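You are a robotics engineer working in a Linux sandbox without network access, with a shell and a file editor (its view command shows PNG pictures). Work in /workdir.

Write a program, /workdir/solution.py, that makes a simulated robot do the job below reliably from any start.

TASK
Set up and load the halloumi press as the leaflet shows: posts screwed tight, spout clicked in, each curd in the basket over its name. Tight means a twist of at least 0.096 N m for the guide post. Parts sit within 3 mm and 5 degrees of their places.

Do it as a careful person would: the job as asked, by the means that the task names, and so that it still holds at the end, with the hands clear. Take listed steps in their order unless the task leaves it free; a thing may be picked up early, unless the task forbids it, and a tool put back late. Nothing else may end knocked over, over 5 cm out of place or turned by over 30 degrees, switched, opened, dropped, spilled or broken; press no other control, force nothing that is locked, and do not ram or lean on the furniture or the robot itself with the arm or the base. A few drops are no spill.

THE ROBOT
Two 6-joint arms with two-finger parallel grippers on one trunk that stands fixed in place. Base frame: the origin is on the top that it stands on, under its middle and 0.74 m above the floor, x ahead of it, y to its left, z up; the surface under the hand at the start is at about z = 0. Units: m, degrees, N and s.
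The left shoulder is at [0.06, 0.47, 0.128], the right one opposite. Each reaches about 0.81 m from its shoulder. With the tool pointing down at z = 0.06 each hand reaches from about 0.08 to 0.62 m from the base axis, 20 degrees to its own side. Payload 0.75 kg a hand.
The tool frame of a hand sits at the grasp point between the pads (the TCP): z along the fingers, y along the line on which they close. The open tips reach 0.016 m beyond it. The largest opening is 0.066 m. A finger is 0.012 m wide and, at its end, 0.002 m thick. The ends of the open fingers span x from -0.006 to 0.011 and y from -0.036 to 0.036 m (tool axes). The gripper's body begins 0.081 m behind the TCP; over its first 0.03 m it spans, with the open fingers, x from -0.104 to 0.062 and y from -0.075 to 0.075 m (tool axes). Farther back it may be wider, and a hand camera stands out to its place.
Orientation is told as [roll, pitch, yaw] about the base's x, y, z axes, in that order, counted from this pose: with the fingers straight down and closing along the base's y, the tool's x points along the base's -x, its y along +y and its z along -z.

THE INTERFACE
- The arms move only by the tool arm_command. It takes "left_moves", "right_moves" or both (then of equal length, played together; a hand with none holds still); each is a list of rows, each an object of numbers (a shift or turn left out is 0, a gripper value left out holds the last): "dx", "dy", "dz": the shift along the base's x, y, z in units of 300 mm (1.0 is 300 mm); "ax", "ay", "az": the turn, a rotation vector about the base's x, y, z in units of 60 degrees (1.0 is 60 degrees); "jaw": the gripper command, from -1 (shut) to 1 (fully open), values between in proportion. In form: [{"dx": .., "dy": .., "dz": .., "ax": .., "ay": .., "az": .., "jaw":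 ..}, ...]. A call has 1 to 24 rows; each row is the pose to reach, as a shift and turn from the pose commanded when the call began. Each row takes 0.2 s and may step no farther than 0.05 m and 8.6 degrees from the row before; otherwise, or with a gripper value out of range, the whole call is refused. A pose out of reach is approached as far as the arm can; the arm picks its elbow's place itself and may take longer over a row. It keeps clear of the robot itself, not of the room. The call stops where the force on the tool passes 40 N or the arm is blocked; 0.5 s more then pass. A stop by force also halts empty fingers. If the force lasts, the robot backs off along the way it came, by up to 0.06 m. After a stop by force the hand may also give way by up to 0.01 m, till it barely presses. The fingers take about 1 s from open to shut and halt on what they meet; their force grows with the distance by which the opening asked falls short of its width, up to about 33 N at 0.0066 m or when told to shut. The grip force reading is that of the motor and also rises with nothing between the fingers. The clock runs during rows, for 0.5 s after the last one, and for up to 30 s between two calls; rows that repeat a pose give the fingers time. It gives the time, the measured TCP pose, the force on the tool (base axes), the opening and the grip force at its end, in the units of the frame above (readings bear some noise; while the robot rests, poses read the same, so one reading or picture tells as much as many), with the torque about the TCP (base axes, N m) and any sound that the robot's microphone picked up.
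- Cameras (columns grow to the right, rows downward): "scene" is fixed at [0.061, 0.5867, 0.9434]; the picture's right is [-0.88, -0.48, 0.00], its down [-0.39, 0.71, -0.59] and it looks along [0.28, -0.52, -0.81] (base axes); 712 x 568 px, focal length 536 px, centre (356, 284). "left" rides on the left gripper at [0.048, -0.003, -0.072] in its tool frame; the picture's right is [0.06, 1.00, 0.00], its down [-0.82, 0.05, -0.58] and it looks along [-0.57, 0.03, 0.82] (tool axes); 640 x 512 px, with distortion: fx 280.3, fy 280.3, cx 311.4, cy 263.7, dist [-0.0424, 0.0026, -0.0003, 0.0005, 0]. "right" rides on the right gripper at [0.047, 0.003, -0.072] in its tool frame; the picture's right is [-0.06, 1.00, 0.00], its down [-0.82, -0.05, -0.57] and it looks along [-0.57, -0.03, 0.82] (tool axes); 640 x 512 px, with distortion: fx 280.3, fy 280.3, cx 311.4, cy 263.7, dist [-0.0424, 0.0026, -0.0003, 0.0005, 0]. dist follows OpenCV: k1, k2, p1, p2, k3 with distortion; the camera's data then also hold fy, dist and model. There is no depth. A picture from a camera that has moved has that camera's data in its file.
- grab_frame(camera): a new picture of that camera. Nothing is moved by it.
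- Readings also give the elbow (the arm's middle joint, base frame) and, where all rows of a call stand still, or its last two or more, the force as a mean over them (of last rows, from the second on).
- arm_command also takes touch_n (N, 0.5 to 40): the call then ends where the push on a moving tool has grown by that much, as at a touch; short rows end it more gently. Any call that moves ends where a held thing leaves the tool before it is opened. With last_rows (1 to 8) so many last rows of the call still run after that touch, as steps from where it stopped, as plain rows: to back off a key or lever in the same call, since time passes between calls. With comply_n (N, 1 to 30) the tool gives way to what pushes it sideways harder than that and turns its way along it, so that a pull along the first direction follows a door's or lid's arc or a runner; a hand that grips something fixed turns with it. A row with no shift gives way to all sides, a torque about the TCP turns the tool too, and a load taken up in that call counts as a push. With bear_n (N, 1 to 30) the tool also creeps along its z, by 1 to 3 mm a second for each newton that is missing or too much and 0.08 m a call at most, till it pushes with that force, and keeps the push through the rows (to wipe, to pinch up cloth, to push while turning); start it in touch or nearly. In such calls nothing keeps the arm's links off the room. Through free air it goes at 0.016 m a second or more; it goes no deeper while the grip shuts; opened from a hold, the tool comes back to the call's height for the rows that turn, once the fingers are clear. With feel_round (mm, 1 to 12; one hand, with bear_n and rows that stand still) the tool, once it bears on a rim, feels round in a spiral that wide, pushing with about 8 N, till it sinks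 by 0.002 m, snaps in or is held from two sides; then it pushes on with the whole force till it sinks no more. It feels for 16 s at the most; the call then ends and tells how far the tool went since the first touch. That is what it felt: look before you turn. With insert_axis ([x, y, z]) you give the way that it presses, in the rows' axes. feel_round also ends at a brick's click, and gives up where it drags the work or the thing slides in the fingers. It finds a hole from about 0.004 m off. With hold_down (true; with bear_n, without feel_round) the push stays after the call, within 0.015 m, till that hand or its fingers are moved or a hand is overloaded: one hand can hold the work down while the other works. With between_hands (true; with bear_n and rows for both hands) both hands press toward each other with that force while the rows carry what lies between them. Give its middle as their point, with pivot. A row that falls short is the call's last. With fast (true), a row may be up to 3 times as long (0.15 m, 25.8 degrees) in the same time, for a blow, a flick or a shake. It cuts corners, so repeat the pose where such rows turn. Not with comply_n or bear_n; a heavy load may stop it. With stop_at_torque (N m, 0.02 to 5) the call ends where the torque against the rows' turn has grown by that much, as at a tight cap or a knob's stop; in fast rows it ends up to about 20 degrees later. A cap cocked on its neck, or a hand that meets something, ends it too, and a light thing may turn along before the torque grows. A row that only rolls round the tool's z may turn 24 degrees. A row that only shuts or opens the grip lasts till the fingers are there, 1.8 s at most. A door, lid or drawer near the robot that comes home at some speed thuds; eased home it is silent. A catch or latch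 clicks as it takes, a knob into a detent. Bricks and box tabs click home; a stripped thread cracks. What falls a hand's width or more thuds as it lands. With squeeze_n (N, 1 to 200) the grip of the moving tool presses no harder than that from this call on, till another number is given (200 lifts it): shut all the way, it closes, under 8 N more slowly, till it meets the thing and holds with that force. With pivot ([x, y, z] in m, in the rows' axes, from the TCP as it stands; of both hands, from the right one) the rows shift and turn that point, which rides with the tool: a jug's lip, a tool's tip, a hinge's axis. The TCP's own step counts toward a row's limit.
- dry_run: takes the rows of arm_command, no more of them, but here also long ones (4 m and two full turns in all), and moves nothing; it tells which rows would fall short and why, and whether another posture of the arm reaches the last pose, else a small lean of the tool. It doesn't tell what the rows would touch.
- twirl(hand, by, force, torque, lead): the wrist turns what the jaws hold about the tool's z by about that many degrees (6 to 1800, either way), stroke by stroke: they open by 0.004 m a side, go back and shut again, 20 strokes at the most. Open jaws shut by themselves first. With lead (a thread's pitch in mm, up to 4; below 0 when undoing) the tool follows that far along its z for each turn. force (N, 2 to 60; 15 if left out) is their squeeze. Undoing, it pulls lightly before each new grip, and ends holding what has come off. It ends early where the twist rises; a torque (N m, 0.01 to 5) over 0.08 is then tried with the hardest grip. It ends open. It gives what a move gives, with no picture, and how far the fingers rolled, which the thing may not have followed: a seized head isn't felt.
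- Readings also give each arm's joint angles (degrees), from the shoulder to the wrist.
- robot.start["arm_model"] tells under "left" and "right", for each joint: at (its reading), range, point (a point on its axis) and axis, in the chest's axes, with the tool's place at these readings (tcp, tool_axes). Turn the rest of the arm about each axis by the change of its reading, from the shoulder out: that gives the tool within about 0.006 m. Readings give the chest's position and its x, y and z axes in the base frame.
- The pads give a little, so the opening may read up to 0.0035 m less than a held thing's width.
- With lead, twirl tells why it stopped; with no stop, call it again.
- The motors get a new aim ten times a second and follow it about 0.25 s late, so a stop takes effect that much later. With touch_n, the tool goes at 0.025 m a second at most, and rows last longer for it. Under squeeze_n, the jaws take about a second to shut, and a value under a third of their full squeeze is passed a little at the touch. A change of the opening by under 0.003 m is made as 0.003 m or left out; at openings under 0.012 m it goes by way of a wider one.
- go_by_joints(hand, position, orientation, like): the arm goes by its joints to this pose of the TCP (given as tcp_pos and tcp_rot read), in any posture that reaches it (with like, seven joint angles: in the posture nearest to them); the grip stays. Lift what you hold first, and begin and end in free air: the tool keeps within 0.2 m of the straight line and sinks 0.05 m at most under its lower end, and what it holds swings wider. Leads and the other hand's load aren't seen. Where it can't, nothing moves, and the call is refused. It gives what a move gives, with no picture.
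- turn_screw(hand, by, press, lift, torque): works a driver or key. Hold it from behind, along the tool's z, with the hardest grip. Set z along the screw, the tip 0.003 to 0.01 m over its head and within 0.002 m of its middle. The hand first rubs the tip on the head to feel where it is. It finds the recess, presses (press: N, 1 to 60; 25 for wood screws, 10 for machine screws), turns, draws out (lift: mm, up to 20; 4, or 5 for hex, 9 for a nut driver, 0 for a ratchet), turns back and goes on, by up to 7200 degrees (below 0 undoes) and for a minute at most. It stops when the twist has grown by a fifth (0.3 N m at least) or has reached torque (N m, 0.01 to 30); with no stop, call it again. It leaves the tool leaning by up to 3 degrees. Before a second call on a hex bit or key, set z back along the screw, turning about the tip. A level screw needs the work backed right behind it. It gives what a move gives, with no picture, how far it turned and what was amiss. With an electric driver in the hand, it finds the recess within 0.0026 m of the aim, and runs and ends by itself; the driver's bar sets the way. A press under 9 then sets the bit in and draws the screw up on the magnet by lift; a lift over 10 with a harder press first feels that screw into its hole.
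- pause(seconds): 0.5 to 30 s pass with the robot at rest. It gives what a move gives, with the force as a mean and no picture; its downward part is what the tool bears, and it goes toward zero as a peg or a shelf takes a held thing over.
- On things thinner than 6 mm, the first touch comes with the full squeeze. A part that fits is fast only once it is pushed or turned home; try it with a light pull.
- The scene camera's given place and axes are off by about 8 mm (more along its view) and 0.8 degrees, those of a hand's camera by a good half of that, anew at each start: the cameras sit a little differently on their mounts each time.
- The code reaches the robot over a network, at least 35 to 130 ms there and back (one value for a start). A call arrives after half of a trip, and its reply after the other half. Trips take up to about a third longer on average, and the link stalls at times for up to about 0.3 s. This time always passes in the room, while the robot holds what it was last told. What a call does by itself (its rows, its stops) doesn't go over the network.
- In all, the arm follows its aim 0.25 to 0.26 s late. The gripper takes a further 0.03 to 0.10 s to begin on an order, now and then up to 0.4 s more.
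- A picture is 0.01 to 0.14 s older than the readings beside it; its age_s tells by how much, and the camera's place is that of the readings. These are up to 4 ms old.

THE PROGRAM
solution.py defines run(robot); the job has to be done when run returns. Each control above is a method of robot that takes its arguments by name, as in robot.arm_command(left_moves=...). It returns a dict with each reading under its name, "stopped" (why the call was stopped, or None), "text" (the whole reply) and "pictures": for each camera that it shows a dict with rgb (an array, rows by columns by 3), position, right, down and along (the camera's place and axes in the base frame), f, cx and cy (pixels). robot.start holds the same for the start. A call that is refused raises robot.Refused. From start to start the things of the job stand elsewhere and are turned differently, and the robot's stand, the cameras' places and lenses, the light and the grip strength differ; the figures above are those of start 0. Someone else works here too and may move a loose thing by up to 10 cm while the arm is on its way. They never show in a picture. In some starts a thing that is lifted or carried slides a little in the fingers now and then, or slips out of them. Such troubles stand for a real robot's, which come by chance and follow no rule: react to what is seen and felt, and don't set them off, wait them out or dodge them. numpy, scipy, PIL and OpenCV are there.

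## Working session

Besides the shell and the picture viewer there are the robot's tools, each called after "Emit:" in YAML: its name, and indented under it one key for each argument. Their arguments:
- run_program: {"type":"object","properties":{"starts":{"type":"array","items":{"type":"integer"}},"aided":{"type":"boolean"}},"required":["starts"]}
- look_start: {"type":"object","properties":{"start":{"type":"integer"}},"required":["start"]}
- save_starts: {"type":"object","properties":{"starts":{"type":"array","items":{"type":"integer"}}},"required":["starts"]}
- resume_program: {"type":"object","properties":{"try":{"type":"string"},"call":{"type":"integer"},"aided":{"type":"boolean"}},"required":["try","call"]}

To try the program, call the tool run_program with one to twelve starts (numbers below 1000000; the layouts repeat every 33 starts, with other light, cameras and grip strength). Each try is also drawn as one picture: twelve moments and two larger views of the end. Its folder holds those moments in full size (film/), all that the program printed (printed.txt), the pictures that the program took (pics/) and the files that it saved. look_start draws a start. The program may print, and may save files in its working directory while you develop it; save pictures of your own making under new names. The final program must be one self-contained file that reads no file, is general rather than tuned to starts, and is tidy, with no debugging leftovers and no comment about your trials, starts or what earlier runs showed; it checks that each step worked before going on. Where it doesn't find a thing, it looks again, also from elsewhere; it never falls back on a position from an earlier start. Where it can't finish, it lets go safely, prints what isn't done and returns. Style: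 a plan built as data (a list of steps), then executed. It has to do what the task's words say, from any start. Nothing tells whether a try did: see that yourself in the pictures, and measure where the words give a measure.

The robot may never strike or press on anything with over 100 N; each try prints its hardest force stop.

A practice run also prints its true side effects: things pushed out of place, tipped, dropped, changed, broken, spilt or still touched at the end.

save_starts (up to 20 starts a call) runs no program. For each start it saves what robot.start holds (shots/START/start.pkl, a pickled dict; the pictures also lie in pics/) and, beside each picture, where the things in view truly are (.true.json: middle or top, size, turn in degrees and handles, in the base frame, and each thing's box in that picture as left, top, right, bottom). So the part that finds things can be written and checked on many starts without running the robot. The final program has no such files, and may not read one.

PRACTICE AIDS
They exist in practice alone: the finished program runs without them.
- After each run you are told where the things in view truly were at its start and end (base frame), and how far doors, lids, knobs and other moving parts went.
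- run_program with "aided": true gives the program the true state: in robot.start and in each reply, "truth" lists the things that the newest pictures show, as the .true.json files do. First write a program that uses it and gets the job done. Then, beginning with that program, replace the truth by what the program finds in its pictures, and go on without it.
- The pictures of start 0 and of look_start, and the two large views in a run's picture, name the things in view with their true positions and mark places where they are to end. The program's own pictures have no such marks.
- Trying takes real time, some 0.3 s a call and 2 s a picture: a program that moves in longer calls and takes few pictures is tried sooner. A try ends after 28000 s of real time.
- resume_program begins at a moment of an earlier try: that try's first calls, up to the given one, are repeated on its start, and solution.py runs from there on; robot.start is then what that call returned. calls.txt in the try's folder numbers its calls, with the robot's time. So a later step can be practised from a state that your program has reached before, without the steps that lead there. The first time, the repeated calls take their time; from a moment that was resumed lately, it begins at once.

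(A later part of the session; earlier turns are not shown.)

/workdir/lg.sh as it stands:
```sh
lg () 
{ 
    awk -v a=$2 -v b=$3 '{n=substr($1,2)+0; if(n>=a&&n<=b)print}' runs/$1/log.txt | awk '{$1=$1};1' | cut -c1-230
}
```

Emit:
run_program:
  starts: [31,11,7,5,26,32,13,21,19,18]

```text
start 31: the program ran to its end; ended at 3952 s after 1541 calls; force stops 0; side effects: none; picture: runs/031_start31/film.png
truly, at the start (base frame, m): draining board middle [0.421, 0.0, 0.048], turned -90.0 degrees; whey cup middle [0.293, -0.141, 0.023], turned -95.0 degrees; rush basket middle [0.13, 0.265, 0.018], turned -73.0 degrees; plain curd middle [0.689, -0.282, 0.022], turned 29.0 degrees; curd follower middle [0.09, 0.048, 0.015], turned -49.0 degrees; rush basket middle [0.285, 0.254, 0.018], turned 168.0 degrees; mint curd middle [0.337, -0.447, 0.022], turned 167.0 degrees; curd follower middle [0.414, 0.382, 0.015], turned -143.0 degrees; rush basket middle [0.5, 0.293, 0.018], turned 116.0 degrees; plain curd middle [0.615, -0.308, 0.022], turned -93.0 degrees; curd follower middle [0.704, 0.321, 0.015], turned 166.0 degrees; rush basket middle [0.579, 0.425, 0.018], turned 64.0 degrees; chilli curd middle [0.237, -0.372, 0.022], turned 13.0 degrees; curd follower middle [0.411, 0.28, 0.015], turned 26.0 degrees; press beam middle [0.225, 0.012, 0.028], turned -89.0 degrees; press weight middle [0.461, -0.431, 0.015], turned -43.0 degrees
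truly, at the end (base frame, m): draining board middle [0.419, 0.002, 0.048], turned -90.0 degrees; whey cup middle [0.354, 0.003, 0.031], turned -79.0 degrees; rush basket middle [0.457, -0.03, 0.103], turned 16.0 degrees; plain curd middle [0.457, -0.031, 0.111], turned 28.0 degrees; curd follower middle [0.458, -0.031, 0.148], turned -155.0 degrees; rush basket middle [0.458, -0.097, 0.103], turned 78.0 degrees; mint curd middle [0.457, 0.035, 0.111], turned -72.0 degrees; curd follower middle [0.46, 0.101, 0.148], turned 97.0 degrees; rush basket middle [0.459, 0.099, 0.103], turned -140.0 degrees; plain curd middle [0.459, 0.101, 0.111], turned -93.0 degrees; curd follower middle [0.458, -0.096, 0.148], turned 150.0 degrees; rush basket middle [0.457, 0.036, 0.103], turned -29.0 degrees; chilli curd middle [0.459, -0.098, 0.111], turned 13.0 degrees; curd follower middle [0.458, 0.034, 0.148], turned 55.0 degrees; press beam middle [0.46, 0.002, 0.19], turned -90.0 degrees; press weight middle [0.461, 0.069, 0.194], turned 107.0 degrees
[444] TROUBLE step 3 the spout isn't where it was
[1539] DONE

start 11: the program ran to its end; ended at 3434 s after 1426 calls; force stops 0; side effects: none; picture: runs/031_start11/film.png
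truly, at the start (base frame, m): draining board middle [0.421, 0.15, 0.048], turned -90.0 degrees; whey cup middle [0.289, 0.048, 0.023], turned -85.0 degrees; rush basket middle [0.233, 0.586, 0.018], turned -122.0 degrees; plain curd middle [0.277, -0.175, 0.022], turned -172.0 degrees; curd follower middle [0.293, 0.499, 0.015], turned -98.0 degrees; rush basket middle [0.366, 0.407, 0.018], turned -103.0 degrees; mint curd middle [0.268, -0.259, 0.022], turned -101.0 degrees; curd follower middle [0.362, 0.525, 0.015], turned -88.0 degrees; rush basket middle [0.485, 0.444, 0.018], turned -164.0 degrees; plain curd middle [0.419, -0.319, 0.022], turned -122.0 degrees; curd follower middle [0.195, 0.485, 0.015], turned 25.0 degrees; rush basket middle [0.62, 0.486, 0.018], turned -150.0 degrees; chilli curd middle [0.427, -0.406, 0.022], turned 58.0 degrees; curd follower middle [0.492, 0.601, 0.015], turned 83.0 degrees; press beam middle [0.209, 0.137, 0.028], turned -94.0 degrees; press weight middle [0.585, -0.235, 0.015], turned 116.0 degrees
truly, at the end (base frame, m): draining board middle [0.418, 0.152, 0.048], turned -93.0 degrees; whey cup middle [0.353, 0.155, 0.031], turned -104.0 degrees; rush basket middle [0.462, 0.249, 0.103], turned 161.0 degrees; plain curd middle [0.461, 0.249, 0.111], turned -86.0 degrees; curd follower middle [0.463, 0.251, 0.148], turned 169.0 degrees; rush basket middle [0.459, 0.183, 0.103], turned 29.0 degrees; mint curd middle [0.46, 0.184, 0.111], turned 151.0 degrees; curd follower middle [0.457, 0.116, 0.148], turned 164.0 degrees; rush basket middle [0.452, 0.052, 0.103], turned 163.0 degrees; plain curd middle [0.456, 0.115, 0.111], turned -50.0 degrees; curd follower middle [0.453, 0.051, 0.148], turned 157.0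 degrees; rush basket middle [0.456, 0.116, 0.103], turned 103.0 degrees; chilli curd middle [0.451, 0.052, 0.111], turned 102.0 degrees; curd follower middle [0.459, 0.184, 0.148], turned 156.0 degrees; press beam middle [0.459, 0.151, 0.19], turned 87.0 degrees; press weight middle [0.456, 0.085, 0.194], turned -141.0 degrees
[296] TROUBLE step 1 the post doesn't go down into its place
[1424] DONE

start 7: the program ran to its end; ended at 4295 s after 1685 calls; force stops 0; side effects: none; picture: runs/031_start7/film.png
truly, at the start (base frame, m): draining board middle [0.397, 0.057, 0.048], turned -84.0 degrees; whey cup middle [0.247, -0.293, 0.023], turned -94.0 degrees; rush basket middle [0.217, 0.324, 0.018], turned 36.0 degrees; plain curd middle [0.507, -0.271, 0.022], turned -87.0 degrees; curd follower middle [0.506, 0.458, 0.015], turned 162.0 degrees; rush basket middle [0.074, 0.13, 0.018], turned 42.0 degrees; mint curd middle [0.359, -0.418, 0.022], turned -52.0 degrees; curd follower middle [0.213, 0.471, 0.015], turned -109.0 degrees; rush basket middle [0.327, 0.342, 0.018], turned 146.0 degrees; plain curd middle [0.655, -0.236, 0.022], turned -90.0 degrees; curd follower middle [0.352, 0.492, 0.015], turned 107.0 degrees; rush basket middle [0.629, 0.357, 0.018], turned 25.0 degrees; chilli curd middle [0.125, 0.0, 0.022], turned -43.0 degrees; curd follower middle [0.463, 0.382, 0.015], turned 93.0 degrees; press beam middle [0.24, 0.083, 0.028], turned -89.0 degrees; press weight middle [0.125, -0.229, 0.015], turned -63.0 degrees
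truly, at the end (base frame, m): draining board middle [0.399, 0.056, 0.048], turned -83.0 degrees; whey cup middle [0.333, 0.047, 0.031], turned -85.0 degrees; rush basket middle [0.434, 0.094, 0.103], turned 4.0 degrees; plain curd middle [0.442, 0.028, 0.111], turned -20.0 degrees; curd follower middle [0.441, 0.03, 0.148], turned -10.0 degrees; rush basket middle [0.45, -0.037, 0.103], turned 140.0 degrees; mint curd middle [0.434, 0.094, 0.111], turned -60.0 degrees; curd follower middle [0.451, -0.04, 0.148], turned 16.0 degrees; rush basket middle [0.425, 0.159, 0.103], turned 168.0 degrees; plain curd middle [0.424, 0.159, 0.111], turned -101.0 degrees; curd follower middle [0.433, 0.096, 0.148], turned 160.0 degrees; rush basket middle [0.44, 0.028, 0.103], turned -57.0 degrees; chilli curd middle [0.451, -0.039, 0.111], turned 42.0 degrees; curd follower middle [0.424, 0.163, 0.148], turned 12.0 degrees; press beam middle [0.438, 0.062, 0.19], turned -83.0 degrees; press weight middle [0.43, 0.128, 0.194], turned 35.0 degrees
[451] TROUBLE step 2 the cup doesn't sit in its place
[526] TROUBLE step 2 the cup doesn't sit in its place
[596] TROUBLE step 2 the cup doesn't sit in its place
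[1139] TROUBLE step 10 the curd doesn't sit in its place
[1683] DONE

start 5: the program ran to its end; ended at 4213 s after 1680 calls; force stops 0; side effects: none; picture: runs/031_start5/film.png
truly, at the start (base frame, m): draining board middle [0.402, 0.007, 0.048], turned -94.0 degrees; whey cup middle [0.248, -0.1, 0.023], turned -86.0 degrees; rush basket middle [0.244, 0.339, 0.018], turned 30.0 degrees; plain curd middle [0.251, -0.311, 0.022], turned -151.0 degrees; curd follower middle [0.237, 0.236, 0.015], turned 161.0 degrees; rush basket middle [0.347, 0.252, 0.018], turned -163.0 degrees; mint curd middle [0.083, -0.139, 0.022], turned -101.0 degrees; curd follower middle [0.079, 0.103, 0.015], turned -148.0 degrees; rush basket middle [0.323, 0.451, 0.018], turned 163.0 degrees; plain curd middle [0.586, -0.39, 0.022], turned 21.0 degrees; curd follower middle [0.248, 0.075, 0.015], turned -94.0 degrees; rush basket middle [0.438, 0.332, 0.018], turned 33.0 degrees; chilli curd middle [0.345, -0.353, 0.022], turned 47.0 degrees; curd follower middle [0.631, 0.31, 0.015], turned 70.0 degrees; press beam middle [0.17, 0.0, 0.028], turned -90.0 degrees; press weight middle [0.253, -0.404, 0.015], turned -173.0 degrees
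truly, at the end (base frame, m): draining board middle [0.426, 0.015, 0.048], turned -103.0 degrees; whey cup middle [0.362, 0.028, 0.032], turned -27.0 degrees; rush basket middle [0.443, -0.09, 0.103], turned -88.0 degrees; plain curd middle [0.458, -0.025, 0.111], turned 92.0 degrees; curd follower middle [0.442, -0.092, 0.148], turned -152.0 degrees; rush basket middle [0.486, 0.101, 0.103], turned 141.0 degrees; mint curd middle [0.472, 0.037, 0.111], turned -34.0 degrees; curd follower middle [0.473, 0.038, 0.148], turned -25.0 degrees; rush basket middle [0.472, 0.037, 0.103], turned 5.0 degrees; plain curd middle [0.487, 0.101, 0.111], turned -16.0 degrees; curd follower middle [0.487, 0.103, 0.148], turned 59.0 degrees; rush basket middle [0.457, -0.025, 0.103], turned -101.0 degrees; chilli curd middle [0.441, -0.091, 0.111], turned -56.0 degrees; curd follower middle [0.458, -0.025, 0.148], turned -16.0 degrees; press beam middle [0.465, 0.006, 0.19], turned -103.0 degrees; press weight middle [0.451, -0.058, 0.194], turned 148.0 degrees
[216] TROUBLE step 0 the left arm was stopped: stopped in row 6 (left hand): the held thing left the tool; the commanded pose is now the measured one
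[802] TROUBLE step 9 the left arm was stopped: stopped in row 10 (left hand): the held thing left the tool; the commanded pose is now the measured one
[804]   FAILED set_down the curd can't be set down
[804]   FAILED free_hands the curd can't be set down
[937] TROUBLE step 9 the curd doesn't sit in its place
[967] TROUBLE step 9 the fingers didn't close on the curd
[1458] TROUBLE step 16 the left arm was stopped: stopped in row 6 (left hand): the held thing left the tool; the commanded pose is now the measured one
[1679] DONE

start 26: the program ran to its end; ended at 3883 s after 1593 calls; force stops 0; side effects: none; picture: runs/031_start26/film.png
truly, at the start (base frame, m): draining board middle [0.421, 0.05, 0.048], turned -90.0 degrees; whey cup middle [0.26, -0.007, 0.023], turned -49.0 degrees; rush basket middle [0.417, 0.31, 0.018], turned -48.0 degrees; plain curd middle [0.248, -0.095, 0.022], turned 123.0 degrees; curd follower middle [0.294, 0.389, 0.015], turned -90.0 degrees; rush basket middle [0.526, 0.313, 0.018], turned 86.0 degrees; mint curd middle [0.509, -0.29, 0.022], turned -166.0 degrees; curd follower middle [0.244, 0.18, 0.015], turned 48.0 degrees; rush basket middle [0.182, 0.36, 0.018], turned 39.0 degrees; plain curd middle [0.442, -0.425, 0.022], turned -81.0 degrees; curd follower middle [0.419, 0.459, 0.015], turned -179.0 degrees; rush basket middle [0.328, 0.498, 0.018], turned -51.0 degrees; chilli curd middle [0.206, -0.314, 0.022], turned -12.0 degrees; curd follower middle [0.645, 0.361, 0.015], turned -132.0 degrees; press beam middle [0.117, 0.06, 0.028], turned -87.0 degrees; press weight middle [0.147, -0.204, 0.015], turned -29.0 degrees
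truly, at the end (base frame, m): draining board middle [0.422, 0.052, 0.048], turned -92.0 degrees; whey cup middle [0.357, 0.055, 0.032], turned 69.0 degrees; rush basket middle [0.46, 0.017, 0.103], turned -35.0 degrees; plain curd middle [0.466, 0.151, 0.111], turned -76.0 degrees; curd follower middle [0.457, -0.049, 0.148], turned 162.0 degrees; rush basket middle [0.464, 0.083, 0.103], turned 99.0 degrees; mint curd middle [0.464, 0.083, 0.111], turned 132.0 degrees; curd follower middle [0.464, 0.084, 0.148], turned 121.0 degrees; rush basket middle [0.457, -0.048, 0.103], turned 142.0 degrees; plain curd middle [0.46, 0.018, 0.111], turned -129.0 degrees; curd follower middle [0.467, 0.15, 0.148], turned 28.0 degrees; rush basket middle [0.466, 0.151, 0.103], turned 40.0 degrees; chilli curd middle [0.457, -0.048, 0.111], turned 89.0 degrees; curd follower middle [0.461, 0.018, 0.148], turned -134.0 degrees; press beam middle [0.462, 0.051, 0.19], turned -92.0 degrees; press weight middle [0.464, 0.116, 0.194], turned -2.0 degrees
[673] TROUBLE step 7 the left arm was stopped: it is held up
[840] TROUBLE step 8 the curd doesn't sit in its place
[948] TROUBLE step 9 the right arm has no straight way there
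[1591] DONE

start 32: the program ran to its end; ended at 3772 s after 1567 calls; force stops 0; side effects: none; picture: runs/031_start32/film.png
truly, at the start (base frame, m): draining board middle [0.38, -0.039, 0.048], turned 94.0 degrees; whey cup middle [0.146, -0.103, 0.023], turned 84.0 degrees; rush basket middle [0.123, 0.16, 0.018], turned -122.0 degrees; plain curd middle [0.609, -0.327, 0.022], turned 81.0 degrees; curd follower middle [0.483, 0.414, 0.015], turned -61.0 degrees; rush basket middle [0.316, 0.254, 0.018], turned 179.0 degrees; mint curd middle [0.36, -0.317, 0.028], turned 127.0 degrees; curd follower middle [0.35, 0.394, 0.015], turned 132.0 degrees; rush basket middle [0.408, 0.214, 0.018], turned -92.0 degrees; plain curd middle [0.603, -0.469, 0.022], turned -83.0 degrees; curd follower middle [0.51, 0.235, 0.015], turned 36.0 degrees; rush basket middle [0.656, 0.24, 0.018], turned 42.0 degrees; chilli curd middle [0.444, -0.361, 0.022], turned -9.0 degrees; curd follower middle [0.544, 0.11, 0.015], turned 90.0 degrees; press beam middle [0.22, -0.05, 0.028], turned -90.0 degrees; press weight middle [0.426, -0.539, 0.015], turned 132.0 degrees
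truly, at the end (base frame, m): draining board middle [0.382, -0.038, 0.048], turned 94.0 degrees; whey cup middle [0.448, -0.035, 0.031], turned 118.0 degrees; rush basket middle [0.349, -0.139, 0.103], turned 76.0 degrees; plain curd middle [0.34, -0.007, 0.111], turned 114.0 degrees; curd follower middle [0.337, 0.06, 0.148], turned 91.0 degrees; rush basket middle [0.34, -0.008, 0.103], turned 105.0 degrees; mint curd middle [0.343, -0.074, 0.111], turned -60.0 degrees; curd follower middle [0.343, -0.073, 0.148], turned -180.0 degrees; rush basket middle [0.344, -0.074, 0.103], turned -14.0 degrees; plain curd middle [0.35, -0.139, 0.111], turned -125.0 degrees; curd follower middle [0.347, -0.14, 0.148], turned 84.0 degrees; rush basket middle [0.338, 0.058, 0.103], turned 105.0 degrees; chilli curd middle [0.336, 0.058, 0.111], turned -54.0 degrees; curd follower middle [0.34, -0.008, 0.148], turned 79.0 degrees; press beam middle [0.343, -0.041, 0.19], turned -87.0 degrees; press weight middle [0.347, -0.107, 0.194], turned 90.0 degrees
[239] TROUBLE step 1 the board isn't where it was
[585] TROUBLE step 3 the right arm was stopped: it is held up
[1565] DONE

start 13: the program ran to its end; ended at 1865 s after 699 calls; force stops 0; side effects: none; picture: runs/031_start13/film.png
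truly, at the start (base frame, m): draining board middle [0.457, 0.063, 0.048], turned -91.0 degrees; whey cup middle [0.267, -0.01, 0.023], turned -92.0 degrees; rush basket middle [0.621, 0.496, 0.018], turned 74.0 degrees; plain curd middle [0.38, -0.175, 0.028], turned -94.0 degrees; curd follower middle [0.279, 0.144, 0.015], turned -119.0 degrees; rush basket middle [0.345, 0.293, 0.018], turned -99.0 degrees; mint curd middle [0.458, -0.409, 0.022], turned 46.0 degrees; curd follower middle [0.256, 0.37, 0.015], turned 7.0 degrees; rush basket middle [0.507, 0.392, 0.018], turned -23.0 degrees; plain curd middle [0.566, -0.234, 0.026], turned 149.0 degrees; curd follower middle [0.342, 0.423, 0.015], turned 156.0 degrees; rush basket middle [0.463, 0.293, 0.018], turned -93.0 degrees; chilli curd middle [0.4, -0.265, 0.022], turned -63.0 degrees; curd follower middle [0.664, 0.337, 0.015], turned 91.0 degrees; press beam middle [0.142, -0.014, 0.028], turned 110.0 degrees; press weight middle [0.181, -0.342, 0.015], turned -53.0 degrees
truly, at the end (base frame, m): 
[99] TROUBLE step 0 the post isn't where it was
[445] TROUBLE step 2 the left arm was stopped: stopped in row 7 (left hand): the held thing left the tool; the commanded pose is now the measured one
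[447]   FAILED set_down the cup can't be set down
[447]   FAILED free_hands the cup can't be set down
[698] GIVEN UP 2 a cup isn't found

start 21: the program ran to its end; ended at 3905 s after 1591 calls; force stops 0; side effects: none; picture: runs/031_start21/film.png
truly, at the start (base frame, m): draining board middle [0.459, -0.028, 0.048], turned -93.0 degrees; whey cup middle [0.233, -0.38, 0.023], turned 66.0 degrees; rush basket middle [0.321, 0.243, 0.018], turned -167.0 degrees; plain curd middle [0.693, -0.316, 0.022], turned -111.0 degrees; curd follower middle [0.2, 0.257, 0.015], turned 65.0 degrees; rush basket middle [0.457, 0.271, 0.018], turned 173.0 degrees; mint curd middle [0.298, -0.511, 0.022], turned 57.0 degrees; curd follower middle [0.41, 0.396, 0.015], turned 177.0 degrees; rush basket middle [0.716, 0.305, 0.018], turned -175.0 degrees; plain curd middle [0.479, -0.402, 0.022], turned 36.0 degrees; curd follower middle [0.314, 0.338, 0.015], turned 28.0 degrees; rush basket middle [0.602, 0.281, 0.018], turned 114.0 degrees; chilli curd middle [0.109, -0.028, 0.022], turned 8.0 degrees; curd follower middle [0.59, 0.381, 0.015], turned -57.0 degrees; press beam middle [0.22, -0.05, 0.028], turned -90.0 degrees; press weight middle [0.388, -0.41, 0.015], turned 86.0 degrees
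truly, at the end (base frame, m): draining board middle [0.459, -0.031, 0.048], turned -93.0 degrees; whey cup middle [0.394, -0.026, 0.031], turned -104.0 degrees; rush basket middle [0.504, 0.066, 0.103], turned 174.0 degrees; plain curd middle [0.495, -0.067, 0.111], turned -145.0 degrees; curd follower middle [0.491, -0.133, 0.148], turned -30.0 degrees; rush basket middle [0.501, 0.0, 0.103], turned 46.0 degrees; mint curd middle [0.501, -0.001, 0.111], turned 38.0 degrees; curd follower middle [0.502, 0.0, 0.148], turned 52.0 degrees; rush basket middle [0.493, -0.132, 0.103], turned -122.0 degrees; plain curd middle [0.505, 0.066, 0.111], turned -27.0 degrees; curd follower middle [0.496, -0.066, 0.148], turned 53.0 degrees; rush basket middle [0.496, -0.065, 0.103], turned 18.0 degrees; chilli curd middle [0.493, -0.132, 0.111], turned -146.0 degrees; curd follower middle [0.504, 0.066, 0.148], turned -76.0 degrees; press beam middle [0.499, -0.034, 0.19], turned -93.0 degrees; press weight middle [0.495, -0.099, 0.194], turned 52.0 degrees
[427] TROUBLE step 3 the left arm was stopped: stopped in row 5 (left hand): the held thing left the tool; the commanded pose is now the measured one
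[1272] TROUBLE step 16 the right arm was stopped: the beam isn't seen in its fingers
[1589] DONE

start 19: the program ran to its end; ended at 3555 s after 1460 calls; force stops 0; side effects: none; picture: runs/031_start19/film.png
truly, at the start (base frame, m): draining board middle [0.398, 0.054, 0.048], turned -85.0 degrees; whey cup middle [0.176, -0.288, 0.023], turned -152.0 degrees; rush basket middle [0.458, 0.514, 0.018], turned -18.0 degrees; plain curd middle [0.529, -0.477, 0.022], turned 18.0 degrees; curd follower middle [0.26, 0.359, 0.015], turned -9.0 degrees; rush basket middle [0.052, 0.137, 0.018], turned 103.0 degrees; mint curd middle [0.412, -0.389, 0.022], turned -62.0 degrees; curd follower middle [0.64, 0.453, 0.015], turned -145.0 degrees; rush basket middle [0.659, 0.332, 0.018], turned -108.0 degrees; plain curd middle [0.651, -0.311, 0.022], turned 39.0 degrees; curd follower middle [0.46, 0.295, 0.015], turned -179.0 degrees; rush basket middle [0.551, 0.338, 0.018], turned 19.0 degrees; chilli curd middle [0.411, -0.19, 0.028], turned -61.0 degrees; curd follower middle [0.371, 0.295, 0.015], turned 111.0 degrees; press beam middle [0.218, 0.061, 0.028], turned -88.0 degrees; press weight middle [0.237, -0.367, 0.015], turned -176.0 degrees
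truly, at the end (base frame, m): draining board middle [0.4, 0.055, 0.048], turned -86.0 degrees; whey cup middle [0.335, 0.051, 0.031], turned 47.0 degrees; rush basket middle [0.433, 0.157, 0.103], turned -15.0 degrees; plain curd middle [0.433, 0.158, 0.111], turned -23.0 degrees; curd follower middle [0.434, 0.157, 0.148], turned 40.0 degrees; rush basket middle [0.442, 0.026, 0.103], turned -177.0 degrees; mint curd middle [0.435, 0.091, 0.111], turned -117.0 degrees; curd follower middle [0.443, 0.025, 0.148], turned 173.0 degrees; rush basket middle [0.447, -0.04, 0.103], turned -118.0 degrees; plain curd middle [0.442, 0.026, 0.111], turned 57.0 degrees; curd follower middle [0.446, -0.04, 0.148], turned -115.0 degrees; rush basket middle [0.437, 0.091, 0.103], turned -21.0 degrees; chilli curd middle [0.446, -0.04, 0.111], turned 3.0 degrees; curd follower middle [0.436, 0.091, 0.148], turned 176.0 degrees; press beam middle [0.44, 0.058, 0.19], turned 94.0 degrees; press weight middle [0.446, -0.007, 0.194], turned 113.0 degrees
[1458] DONE

start 18: the program ran to its end; ended at 4004 s after 1645 calls; force stops 0; side effects: none; picture: runs/031_start18/film.png
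truly, at the start (base frame, m): draining board middle [0.421, 0.05, 0.048], turned -90.0 degrees; whey cup middle [0.256, -0.051, 0.023], turned -114.0 degrees; rush basket middle [0.251, 0.194, 0.018], turned -116.0 degrees; plain curd middle [0.239, -0.145, 0.026], turned -174.0 degrees; curd follower middle [0.201, 0.389, 0.015], turned -63.0 degrees; rush basket middle [0.359, 0.301, 0.018], turned 170.0 degrees; mint curd middle [0.35, -0.215, 0.028], turned -84.0 degrees; curd follower middle [0.724, 0.432, 0.015], turned 162.0 degrees; rush basket middle [0.464, 0.283, 0.018], turned 167.0 degrees; plain curd middle [0.506, -0.308, 0.022], turned -98.0 degrees; curd follower middle [0.366, 0.387, 0.015], turned 32.0 degrees; rush basket middle [0.458, 0.378, 0.018], turned -110.0 degrees; chilli curd middle [0.128, -0.323, 0.022], turned 58.0 degrees; curd follower middle [0.684, 0.361, 0.015], turned -3.0 degrees; press beam middle [0.153, 0.083, 0.028], turned -85.0 degrees; press weight middle [0.416, -0.327, 0.015], turned -170.0 degrees
truly, at the end (base frame, m): draining board middle [0.42, 0.05, 0.048], turned -91.0 degrees; whey cup middle [0.355, 0.05, 0.031], turned 7.0 degrees; rush basket middle [0.462, 0.148, 0.103], turned -86.0 degrees; plain curd middle [0.462, 0.147, 0.111], turned -38.0 degrees; curd follower middle [0.459, 0.084, 0.148], turned 116.0 degrees; rush basket middle [0.459, 0.016, 0.103], turned -162.0 degrees; mint curd middle [0.46, 0.082, 0.111], turned -145.0 degrees; curd follower middle [0.455, -0.052, 0.148], turned 146.0 degrees; rush basket middle [0.458, -0.049, 0.103], turned 165.0 degrees; plain curd middle [0.458, 0.015, 0.111], turned -159.0 degrees; curd follower middle [0.462, 0.15, 0.148], turned 16.0 degrees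; rush basket middle [0.46, 0.082, 0.103], turned 101.0 degrees; chilli curd middle [0.457, -0.05, 0.111], turned -46.0 degrees; curd follower middle [0.458, 0.016, 0.148], turned -34.0 degrees; press beam middle [0.459, 0.049, 0.19], turned -91.0 degrees; press weight middle [0.459, 0.116, 0.194], turned -49.0 degrees
[504] TROUBLE step 2 the cup doesn't sit in its place
[776] TROUBLE step 7 the left arm was stopped: it is held up
[1643] DONE
```

```bash
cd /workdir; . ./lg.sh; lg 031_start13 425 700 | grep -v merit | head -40
```

```text
[429] measure board found 0.72 moved [-0.1 2.5 -1.9 0. 0. 0. ]
[429] measure board found 0.88 moved [-0.6 -2.8 -2.1 -0. -0. 0.1]
[429] measure board found 0.94 moved [-0.1 0.4 -2.1 -0. -0. -0. ]
[429] measure post found 0.91 moved [-0.4 -0.2 -0.1 0.2 -0.3 -0. ]
[429] PLACE post [-0.4 -0.2 -0.1 0.2 -0.3 -0. ] misfit 0.10 board [495.6 67.8] -0.11
[429] === STEP 2 cup friction [0.32, 0.28, 0.1, 0.08, 0.07, 0.03] [0.26, 0.35, 0.15, 0.07, 0.02, 0.07]
[429] SAVED
[429] cup [265.8 -8.4 23. ] left tilt 8/8 pinch [ 0. 0. 41.] cost 4.1 -> [390.6 68. 8.7] final
[436] sight cup found 1.00 moved [ 2.6 -3. -0.4 0. 0. 0. ]
[438] settle [-0.5 0.7 -0.4] -> [-0.1 0. -0.3 -0.2 -0. 0.2] in 1
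[439] sight cup found 0.99 moved [ 0.1 0.1 -0. 0. 0. 0. ]
[441] settle [-1.4 0.5 -2.3] -> [ 0.3 0.3 -0.7 -0. -0.4 0. ] in 1
[442] grip w 49.2 f 8.1 F [ 1.6 -7.1 -0.1] M [0.09, 0.02, 0.02]
[444] fit_in_hand cup found 0.99 moved [-0.2 0.2 -0.2 0. -0.1 0. ]
[445] BALK left stopped in row 7 (left hand): the held thing left the tool; the commanded pose is now the measured one q [-69.9 28.7 49.8 7.6 100.5 96.1] tcp [253.9 15.6 221.4] w 20.3 f 0.1 F [-2.4 4. -2.1] M [-0.06, -0.09, 0.01]
[445] !! stopped in row 7 (left hand): the held thing left the tool; the commanded pose is now the measured one
[445] TROUBLE step 2 the left arm was stopped: stopped in row 7 (left hand): the held thing left the tool; the commanded pose is now the measured one
[445] -- free_hands
[445] -- set_down cup
[447] fit_in_hand cup found 0.18 moved [ 1. -0. 8. -0. 31.9 -0. ]
[447] BALK left the cup isn't seen in its fingers q [-69.9 37.6 65.7 8.3 76.6 93.5] tcp [266.4 -11.4 60.4] w 0.0 f 2.7 F [-1. 1.3 -0.9] M [0.13, 0.01, -0.05]
[447] FAILED set_down the cup can't be set down
[447] FAILED free_hands the cup can't be set down
[447] -- free_hands
[450] -- locate_board
[456] locate_board board found 0.81 moved [ 0.7 -2.6 -1.1 0. 0.1 0.1]
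[456] locate_board board found 0.83 moved [ 0.2 -0.2 -1.2 0. 0.1 -0.1]
[456] -- find_again cup
[464] find_again cup found 0.10 moved [ 0.2 -0.3 -0.1 0. -0. 0. ]
[464] -- search_table cup
[698] GIVEN UP 2 a cup isn't found
[698] -- stand_down
[698] -- free_hands
[698] -- free_hands
```

View /workdir/runs/031_start13/film.png

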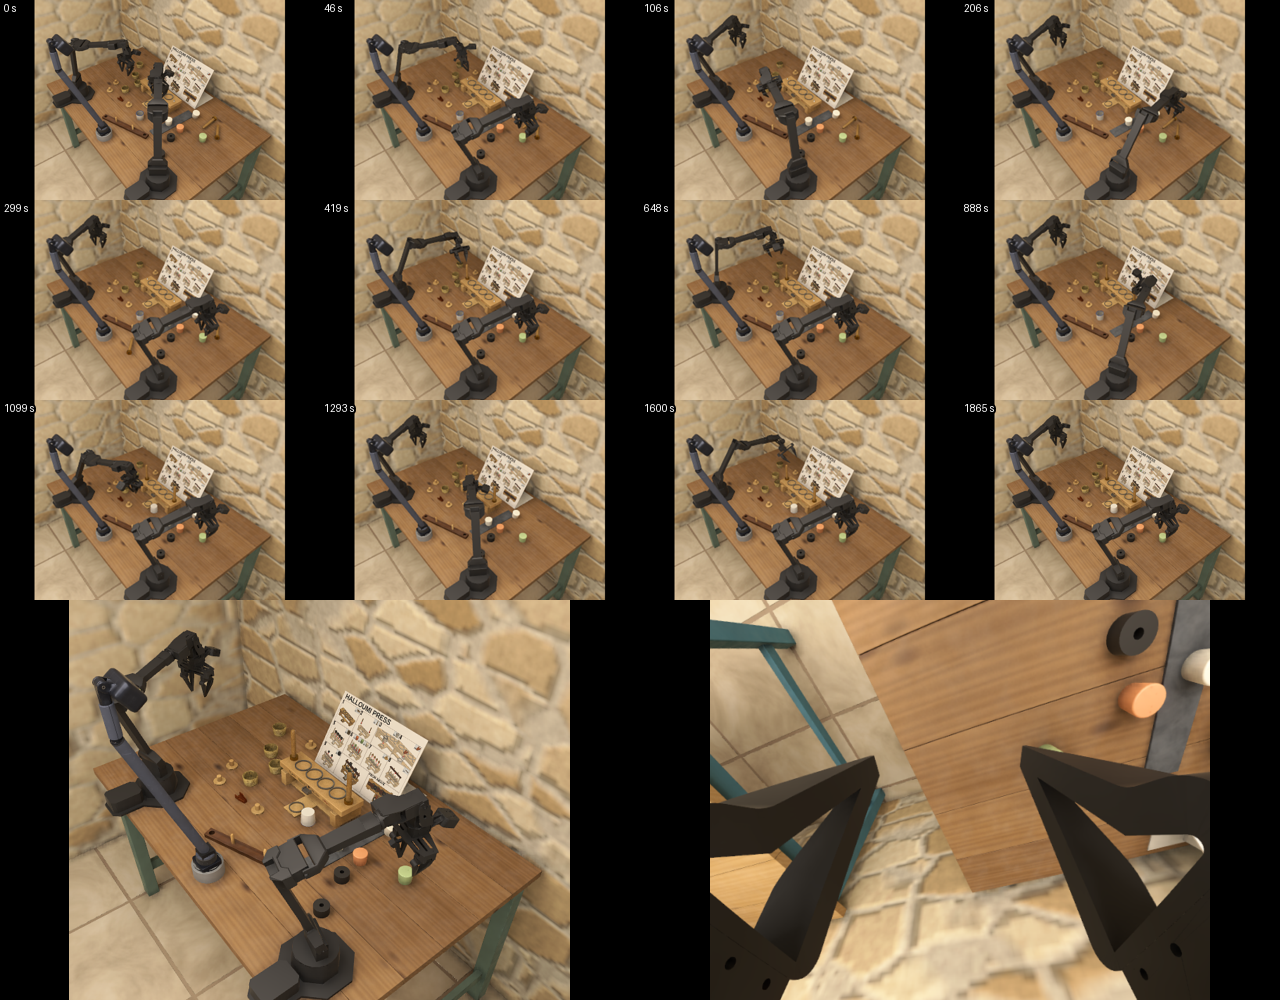

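```bash
cd /workdir && . ./lg.sh; lg 031_start5 190 262 | grep -v "merit\|sight post\|stroke\|settle" | cut -c1-210 | head -40; echo; grep "PLACE" runs/031_start5/log.txt | awk '{$1=$1};1' | cut -c1-130 | head -24
```

```text
[194] grip w 17.0 f 30.9 F [-2.3 1. -0.2] M [0.0, -0.01, -0.01]
[212] grip w 17.0 f 31.4 F [-2.3 0.3 0.2] M [-0.09, -0.18, 0.01]
[216] BALK left stopped in row 6 (left hand): the held thing left the tool; the commanded pose is now the measured one q [-35.9 32.8 50.4 0.1 97.8 1.1] tcp [470.7 172.9 182.2] w 0.0 f 24.4 F [-0.3 0.2 0.4] M [-
[216] !! stopped in row 6 (left hand): the held thing left the tool; the commanded pose is now the measured one
[216] TROUBLE step 0 the left arm was stopped: stopped in row 6 (left hand): the held thing left the tool; the commanded pose is now the measured one
[216] -- free_hands
[219] -- locate_board
[232] locate_board board found 0.47 moved [ 4.6 -0.3 0.1 0. -0. -6.8]
[232] locate_board board found 0.88 moved [-0.1 0.2 0. -0. -0.1 -1.9]
[256] grip w 17.0 f 31.0 F [-2.7 4.4 0.2] M [-0.05, -0.26, -0.12]
[262] -- locate_board

[285] PLACE post [-0.9 0.1 0.4 0.1 -0.5 0. ] misfit 0.25 board [461.8 6.5] -12.44
[438] PLACE post [-0.5 -0. -0.2 0. -0.3 0. ] misfit 0.13 board [461.7 5.9] -12.44
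[473] PLACE cup [ 0. -0.5 0.7 -0.6 -0.6 -0. ] misfit 0.26 board [461.9 8.2] -12.37
[542] PLACE spout [-0. 0.1 -0.5 -0.2 0.1 0.2] misfit 0.09 board [460.6 7.3] -12.46
[580] PLACE basket [ 0.8 -0.4 -0.6 0. 0.1 0. ] misfit 0.33 board [459.8 7.1] -12.57
[624] PLACE basket [-0.5 0.2 -0.7 -0.1 -0.2 -0. ] misfit 0.21 board [460.9 7. ] -12.48
[670] PLACE basket [-0.5 1.7 -0.5 -0. -0. 0. ] misfit 0.59 board [460.8 6.4] -12.70
[711] PLACE basket [-0.4 1.1 -0.8 -0. -0.1 0. ] misfit 0.41 board [461.1 5.6] -12.62
[724] PLACE basket [ 0.8 -0.3 -0.4 -0. 0.1 0. ] misfit 0.30 board [460.8 4.8] -12.52
[779] PLACE curd [ 1. -1.1 0.4 0. -0.2 -0. ] misfit 0.53 board [460.6 6.9] -12.65
[792] PLACE basket [-0.7 0.6 -0.3 0.4 0. 0. ] misfit 0.32 board [460.9 6.6] -12.56
[841] PLACE basket [-0.7 0.2 -0.3 0. -0.1 -0. ] misfit 0.25 board [460.8 6.5] -12.47
[912] PLACE curd [-2.4 2.4 0.2 -0.5 0.1 0. ] misfit 1.14 board [461. 7.] -12.38
[937] PLACE curd [-2.2 2.6 0. -0. -0.2 -0. ] misfit 1.14 board [461.1 6.4] -12.54
[1040] PLACE curd [-0.2 -0.9 0.2 -0.1 -0.1 0. ] misfit 0.30 board [461.4 6.2] -12.57
[1052] PLACE basket [-0.8 1.6 -0. -0. 0.2 -0. ] misfit 0.59 board [460.2 6.7] -12.53
[1106] PLACE curd [-0.1 1.2 0.3 0.1 -0. 0. ] misfit 0.42 board [461.1 5.6] -12.62
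[1117] PLACE basket [-0.4 0.9 -0.5 -0.1 0. 0. ] misfit 0.35 board [460.6 7.3] -12.73
[1172] PLACE curd [-1.1 -0.8 -0.2 -0.2 -0.1 -0. ] misfit 0.44 board [460.7 5.8] -12.46
[1183] PLACE curd [ 1.2 -1.2 0.4 0.1 -0.1 0. ] misfit 0.58 board [460.8 6.5] -12.45
[1233] PLACE follower [ 0.4 -0.7 0.6 0. -0.2 0. ] misfit 0.34 board [461.2 6.1] -12.40
[1245] PLACE curd [-0.3 -0.9 0.4 0. -0. 0. ] misfit 0.33 board [461.2 6.5] -12.49
[1287] PLACE follower [ 0.5 -1.3 0.5 -0.1 -0.1 0. ] misfit 0.49 board [460.9 6. ] -12.53
[1299] PLACE curd [-0. 1.2 0.3 -0.1 -0.2 0. ] misfit 0.41 board [460.9 6.6] -12.72
```

```bash
cd /workdir && . ./lg.sh; lg 031_start5 795 1010 | grep -v "merit\|measure board" | cut -c1-210 | head -60; echo; lg 031_start5 1450 1490 | grep -v "merit\|measure board" | cut -c1-210 | head -16
```

```text
[795] sight curd found 0.94 moved [-1.8 -1. -2.4 -0. -0. 0. ]
[797] settle [-0.2 1.1 -0.1] -> [ 0.1 0.4 -0.1 0. -0.1 0. ] in 1
[798] sight curd found 0.98 moved [ 0.2 -0.1 0. -0. -0. -0. ]
[800] settle [-0.8 -1.3 -1.6] -> [-0.1 0.7 -1.5 0.4 -0.2 -0.1] in 1
[801] grip w 47.8 f 2.6 F [ 0. -3.7 -0.4] M [-0.04, 0.08, 0.06]
[802] BALK left stopped in row 10 (left hand): the held thing left the tool; the commanded pose is now the measured one q [-81.9 37.9 67.8 -25.3 50.4 50.5] tcp [ 80. -138.2 76.7] w 32.0 f 0.0 F [ 0.2 -1.6 -0.6]
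[802] !! stopped in row 10 (left hand): the held thing left the tool; the commanded pose is now the measured one
[802] TROUBLE step 9 the left arm was stopped: stopped in row 10 (left hand): the held thing left the tool; the commanded pose is now the measured one
[802] -- free_hands
[802] -- set_down curd
[804] fit_in_hand curd found 0.07 moved [-0.5 0. 0.1 0. -0. -0. ]
[804] BALK left the curd isn't seen in its fingers q [-81.8 38.8 68.8 -25.8 49.1 51. ] tcp [ 80.6 -137.2 63.5] w 0.0 f 4.8 F [-0.8 1.6 -1.7] M [-0.1, -0.02, -0.04]
[804] FAILED set_down the curd can't be set down
[804] FAILED free_hands the curd can't be set down
[804] -- free_hands
[807] -- locate_board
[818] locate_board board found 0.71 moved [-0.1 -0.1 1. 0. 0. -0.1]
[818] locate_board board found 0.72 moved [ 0.1 0. 1. 0. 0. -0. ]
[818] -- find_again curd
[828] find_again curd found 0.67 moved [-8.5 7.3 1.3 -0. 0. 0. ]
[841] measure basket found 0.96 moved [-0.6 0.3 -0.3 0. -0.1 -0. ]
[841] PLACE basket [-0.7 0.2 -0.3 0. -0.1 -0. ] misfit 0.25 board [460.8 6.5] -12.47
[841] curd mint [ 70.4 -132.9 20.9] left tilt 24/24 pinch [ 0. 0. 42.] cost 6.5 -> [467.6 38.9 89.7] final
[849] sight curd found 0.96 moved [-0. -1.3 -1.6 -0. -0. -0. ]
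[850] settle [-0. 0.1 0.3] -> [-0. 0.1 0.3 0.1 0.2 0.1] in 0
[851] sight curd found 0.96 moved [-0.4 0.1 0. -0. -0. -0. ]
[853] settle [ 1.2 -0.9 -2.9] -> [-0.3 -0.1 0.7 -0.1 0.1 0.1] in 1
[854] grip w 47.7 f 3.9 F [-0.1 -1.9 -0.5] M [0.15, 0.03, 0.04]
[856] fit_in_hand curd found 1.00 moved [-0.4 0.7 0.4 -0.2 -0.1 0.1]
[861] fit_in_hand curd found 0.98 moved [ 0.1 0.1 -0.7 -0.1 -0. 0. ]
[861] aim board found 0.86 moved [ 0.6 -0.1 0.5 0. -0. -0. ]
[870] settle [ 0.5 0.4 -8.4] -> [-1.3 0.6 -0.8 -0.2 0.1 -0.2] in 9 trace [-0.5 -0.5 0.8 0.5 0. -0.9 0.1 -1.2 -2.4 -0.7 1.1 -3.4 -0.7 0.8 -2. -1.8 1.4 2.1 1.3 -1.1 2.3 -1.3 0.6 -0.8]
[894] lower to 0: 1.0 lateral [ 1. -0. 0.2 -0. 0.9 -0.8 0.6 -0.8 -0.8 -0.1 0.8 -0.6 -0.2 0.4 -0.2 0.3 0.3 -1.6 -0.9 1.1 0.6 -1.1 0.9 -1.1 0.4 -0. -1.6 1. 1.2 -0.8 -0. -0.1 0.9 -0.9 0.4 -0.3 -0.9
[897] settle [-1.1 -0.1 0.5] -> [ 0.3 -0.5 -0.5 -0.5 0. -0.1] in 3
[899] peek held curd 0.81 [ 0.3 -0.3 0.2 -0.2 0.1 0. ] w 47.7 f 3.5 F [ 1.3 -1.9 -0.2] M [0.11, 0.03, -0.01]
[901] peek open curd 0.54 [-0.8 3.4 -0.1 0. -0.1 -0. ] w 65.6 f 0.1 F [-2.4 3. -1.7] M [-0.06, 0.0, -0.02]
[903] peek away curd 0.81 [-1.3 3.5 -0.5 0.1 0.2 -0. ] w 65.6 f 0.0 F [ 5.7 -4.4 3.4] M [0.1, 0.08, 0.01]
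[912] measure curd found 0.99 moved [-1.8 2.9 0.2 -0.5 0.2 0. ]
[912] PLACE curd [-2.4 2.4 0.2 -0.5 0.1 0. ] misfit 1.14 board [461. 7.] -12.38
[937] measure curd found 0.98 moved [-1.6 3. 0. -0.1 -0.2 -0. ]
[937] PLACE curd [-2.2 2.6 0. -0. -0.2 -0. ] misfit 1.14 board [461.1 6.4] -12.54
[937] TROUBLE step 9 the curd doesn't sit in its place
[937] -- free_hands
[937] -- locate_board
[953] locate_board board found 0.83 moved [-0.2 -0.1 0.9 -0. 0. -0. ]
[953] locate_board board found 0.83 moved [-0. 0.1 0.9 -0. -0. -0. ]
[953] curd mint [466.5 41.4 111.7] left tilt 24/24 pinch [-0. 0. 42.] cost 7.5 -> [467.8 38.6 89.7] final
[961] sight curd found 1.00 moved [ 0.5 0.4 0.7 -0. 0. -0. ]
[963] settle [-0.3 0.2 -1.7] -> [ 0.4 -0.4 0.3 -0.2 -0.1 -0. ] in 1
[964] sight curd found 1.00 moved [-0.3 -0.1 -0.5 -0. 0. -0. ]
[966] settle [-0.3 0.6 -2.8] -> [ 0.5 0.2 1.6 -0.2 -0.3 0. ] in 1
[967] grip w 56.2 f 3.5 F [ 2.3 -2.7 -0.1] M [0.0, 0.03, 0.06]
[967] TROUBLE step 9 the fingers didn't close on the curd
[967] -- free_hands
[970] -- locate_board
[982] locate_board board found 0.70 moved [-0.2 0.5 0.8 0. 0.1 -0.1]
[982] locate_board board found 0.71 moved [ 0.2 0. 0.8 0. 0.1 -0. ]
[982] -- find_again curd
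[993] find_again curd found 0.73 moved [ 2.1 -4.7 2. -0. 0. 0. ]
[993] curd mint [468.4 37.5 113.9] left tilt 32/32 pinch [ 0. 0. 42.] cost 7.6 -> [467.4 39. 89.7] final

[1450] sight beam found 0.98 moved [ 0.3 0.1 -0.4 0. -0. -0. ]
[1452] settle [ 0.7 -1.1 0.5] -> [ 0.3 0.1 -0.1 0.1 0.1 0.2] in 1
[1453] sight beam found 0.97 moved [ 0.2 0.5 -0. -0. -0. -0. ]
[1454] settle [ 0.7 -0.5 -0.9] -> [ 0.7 -0.5 -0.9 -0.1 -0.1 0.1] in 0
[1455] grip w 11.2 f 30.9 F [0. 0. 1.1] M [0.01, 0.0, -0.1]
[1457] fit_in_hand beam found 0.89 moved [ 1.5 0.6 0.2 -0.1 0.3 0.6]
[1458] BALK left stopped in row 6 (left hand): the held thing left the tool; the commanded pose is now the measured one q [-87.5 2. 105.1 33.5 58.7 -73. ] tcp [171.8 60. 169.4] w 0.0 f 24.5 F [ 0.2 1.9 -2. ] M 
[1458] !! stopped in row 6 (left hand): the held thing left the tool; the commanded pose is now the measured one
[1458] TROUBLE step 16 the left arm was stopped: stopped in row 6 (left hand): the held thing left the tool; the commanded pose is now the measured one
[1458] -- free_hands
[1461] -- locate_board
[1473] locate_board board found 0.80 moved [ 0.2 0.5 0.7 -0. -0. -0. ]
[1473] locate_board board found 0.80 moved [-0. 0.1 0.7 -0. -0. -0. ]
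[1473] -- find_again beam
[1486] find_again beam found 0.84 moved [ 6.7 4.9 -1.1 -0. -0. -0.7]
```

```bash
cd /workdir && . ./lg.sh; lg 031_start5 60 262 | grep -v "merit" | cut -c1-150 | awk '/lower to/{f=1} f' | head -90
```

```text
[88] lower to 0: 4.6 lateral [ 0.6 -0.1 0.9 -0.3 1.1 -0.3 0.9 -0.1 1.5 -0.6 0.8 -0.6 0.8 -0.8 0.9 -1.2] z [ 0.7 -2.5 0.3 0.7 -1.7 -2.1 -2.1 -4.6] rot 
[96] sight post found 0.75 moved [-0.7 -0.1 0. 0. -0. 0. ]
[97] settle [ 1.3 -1. -61.9] -> [-0. 0.4 1.3 -0.2 -0.2 -0.1] in 1
[98] sight post found 0.74 moved [-0.4 0.5 -2.1 0. -0. 0. ]
[99] stroke Mz 0.13 w 38.1 off [-0.3 -1.3 0.4]
[100] sight post found 0.83 moved [ 0.2 0.7 -0.3 -0. -0. 0. ]
[101] stroke Mz 0.08 w 38.1 off [-0.1 2. -0.4]
[102] sight post found 0.87 moved [ 0.7 0.1 -0.1 -0. -0. 0. ]
[103] stroke Mz 0.10 w 38.1 off [-0. -1.6 -0.1]
[104] sight post found 0.84 moved [ 0.9 -0.4 0.3 0. -0. 0. ]
[105] stroke Mz 0.12 w 38.1 off [-0.5 1.8 0. ]
[106] sight post found 0.77 moved [-0.8 -0.8 -0. 0. -0. 0. ]
[107] stroke Mz 0.12 w 38.1 off [ 0.3 -1.2 0.1]
[108] sight post found 0.65 moved [ 0. -0.3 0.2 0. -0. 0. ]
[109] stroke Mz 0.10 w 38.1 off [-0.7 2. -1.4]
[110] sight post found 0.77 moved [ 0.4 0. 0.5 -0. -0. 0. ]
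[111] stroke Mz 0.14 w 38.1 off [ 0.9 -1.2 2.2]
[112] sight post found 0.81 moved [-0.1 -0.1 0.1 0. -0. 0. ]
[116] sight post found 0.71 moved [-1.1 0.7 -0.4 0. -0. -0. ]
[119] settle [-0.1 1.1 -3.5] -> [-0.1 0.3 -0.4 -0.2 0.1 0. ] in 3
[120] grip w 17.0 f 30.7 F [ 3.2 -2.2 0.6] M [0.01, -0.01, 0.02]
[121] stroke Mz 0.12 w 17.0 off [ 0.6 0.5 -0.4]
[122] stroke Mz 0.14 w 16.8 off [ 0.8 0.2 -0.4]
[123] stroke Mz 0.14 w 16.8 off [ 1.1 -0.2 -0.3]
[124] stroke Mz 0.13 w 16.8 off [ 0.8 -0.5 0.1]
[125] stroke Mz 0.10 w 16.8 off [ 0.6 -0.8 0.5]
[126] stroke Mz 0.11 w 17.0 off [ 0.4 -1.1 1. ]
[127] stroke Mz 0.13 w 16.8 off [-0.5 -1.1 1.1]
[132] sight post found 0.77 moved [ 0.6 0.2 -1. 0. -0. 0. ]
[136] settle [ 0. -1.6 -1.3] -> [-0.3 -0.6 0.6 -0.4 -0.3 -0.1] in 4
[137] grip w 17.0 f 30.6 F [-0.7 1.3 0.6] M [0.01, -0.13, -0.03]
[138] stroke Mz 0.13 w 17.0 off [-0.5 0.1 0.6]
[139] stroke Mz 0.12 w 17.0 off [-0.6 -0.1 0.6]
[140] stroke Mz 0.13 w 16.8 off [-0.4 0.2 0.8]
[141] stroke Mz 0.12 w 16.8 off [-0.2 -0. 0.9]
[142] stroke Mz 0.10 w 17.0 off [0.3 0.1 0.5]
[143] stroke Mz 0.12 w 17.0 off [ 0.1 0.3 -1.7]
[144] stroke Mz 0.12 w 16.8 off [ 0. -0.2 -1.4]
[149] sight post found 0.76 moved [ 3.6 0.7 -0.6 0. -0. 0. ]
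[153] settle [ 3.3 -0.8 -1.5] -> [ 0.2 0.7 -0.3 -0.2 0.4 -0.2] in 4
[154] grip w 17.0 f 31.1 F [ 0.5 -0.1 0.7] M [-0.05, 0.07, 0.0]
[155] stroke Mz 0.14 w 17.0 off [ 0.7 0.6 -0.5]
[156] stroke Mz 0.14 w 17.0 off [-2. 0.3 -0.5]
[157] stroke Mz 0.12 w 17.0 off [-1.6 -0.3 -0.4]
[158] stroke Mz 0.15 w 17.0 off [-1.5 -0.9 0.1]
[159] stroke Mz 0.13 w 17.0 off [-0.5 -1.1 -0.8]
[160] stroke Mz 0.15 w 17.0 off [ 0.7 0.2 -4.7]
[161] stroke Mz 0.15 w 17.0 off [-0.8 -0.7 -2.9]
[166] sight post found 0.77 moved [ 2.3 0.7 -0.8 0. -0. 0. ]
[172] settle [ 2.5 1.3 -1.4] -> [ 0.7 -0.7 -1.1 -0.7 -0.8 0.2] in 6 trace [-0.8 0.8 1.7 -1.1 0.8 -1.5 -0. 0. -1.6 -1.1 0.4 -1.1 -2.3 1.1 -0.8 0.7 -0.7
[173] grip w 16.8 f 31.4 F [-4.1 3. 0.1] M [0.0, -0.27, -0.06]
[174] stroke Mz 0.11 w 17.0 off [-0.7 -0.2 -1.6]
[175] stroke Mz 0.08 w 17.0 off [-1.4 -0.1 -1.5]
[176] stroke Mz 0.16 w 17.0 off [-1.2 -0. -1.4]
[177] stroke Mz 0.14 w 17.0 off [-1.1 -0.2 -1.1]
[178] stroke Mz 0.12 w 17.0 off [-0.8 -0.2 -1.2]
[179] stroke Mz 0.14 w 17.0 off [-0.1 0.3 -2.8]
[180] stroke Mz 0.10 w 17.0 off [-1.7 -0.5 -3. ]
[185] sight post found 0.70 moved [ 3.4 0.2 -0.6 0. -0. 0. ]
[193] settle [ 4.1 0.8 -0.9] -> [-1.4 0.2 -2. -0.1 -0. -0.1] in 8 trace [-1.1 0.5 0.8 -0.3 -0.9 -2.2 -0.6 0.2 -1.3 -0.4 -0.3 -2.3 -2.5 2.7 -1.2 -0.6 0
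[194] grip w 17.0 f 30.9 F [-2.3 1. -0.2] M [0.0, -0.01, -0.01]
[195] stroke Mz 0.09 w 17.0 off [-2. 1.1 -2.4]
[196] stroke Mz 0.13 w 16.8 off [-2.4 0.5 -2.5]
[197] stroke Mz 0.14 w 17.0 off [-2.9 0.1 -1.9]
[198] stroke Mz 0.24 w 17.0 off [-3.2 -0.4 -1.9]
[199] stroke Mz 0.19 w 17.0 off [-2.7 -1.3 -3.2]
[200] stroke Mz 0.16 w 17.0 off [-2.5 -1.2 -4.4]
[201] stroke Mz 0.25 w 17.0 off [-2.6 -0.5 -5.2]
[206] sight post found 0.71 moved [ 4.9 0.4 -1.2 -0. -0. 0. ]
[211] settle [ 3.3 -1.7 -5.6] -> [-0.6 0.1 0.1 -0.7 -0.3 -0. ] in 5
[212] grip w 17.0 f 31.4 F [-2.3 0.3 0.2] M [-0.09, -0.18, 0.01]
[213] stroke Mz 0.19 w 15.8 off [-0.5 4.9 -0.4]
[214] stroke Mz 0.11 w 11.5 off [ 1.9 4.7 -0.7]
[215] stroke Mz 0.22 w 9.1 off [-4.1 -3.1 -0.4]
[216] BALK left stopped in row 6 (left hand): the held thing left the tool; the commanded pose is now the measured one q [-35.9 32.8 50.4 0.1 97.8 1.1
[216] !! stopped in row 6 (left hand): the held thing left the tool; the commanded pose is now the measured one
[216] TROUBLE step 0 the left arm was stopped: stopped in row 6 (left hand): the held thing left the tool; the commanded pose is now the measured one
[216] -- free_hands
[219] -- locate_board
[232] locate_board board found 0.47 moved [ 4.6 -0.3 0.1 0. -0. -6.8]
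[232] locate_board board found 0.88 moved [-0.1 0.2 0. -0. -0.1 -1.9]
[239] sight post found 0.86 moved [ 0.1 2.3 0.3 -0. -0. -0. ]
[240] settle [ 9.4 12.9 -52.1] -> [-0.1 -0.5 -0.5 0. 0. 0. ] in 1
[241] sight post found 0.75 moved [-0.5 0.4 -0.7 -0. -0. 0. ]
[242] stroke Mz 0.10 w 38.1 off [-0.4 0.7 -0. ]
[243] sight post found 0.88 moved [-0.1 -0.9 1.6 -0. -0. -0. ]
[244] stroke Mz 0.08 w 38.1 off [-1. -0.5 -0.1]
[245] sight post found 0.94 moved [ 0.9 -0.2 -0.5 0. 0. 0. ]
[246] stroke Mz 0.09 w 38.1 off [-0.2 -0.5 -1.3]
[247] sight post found 0.92 moved [-0.1 -1.1 -0. 0. -0. 0. ]
```

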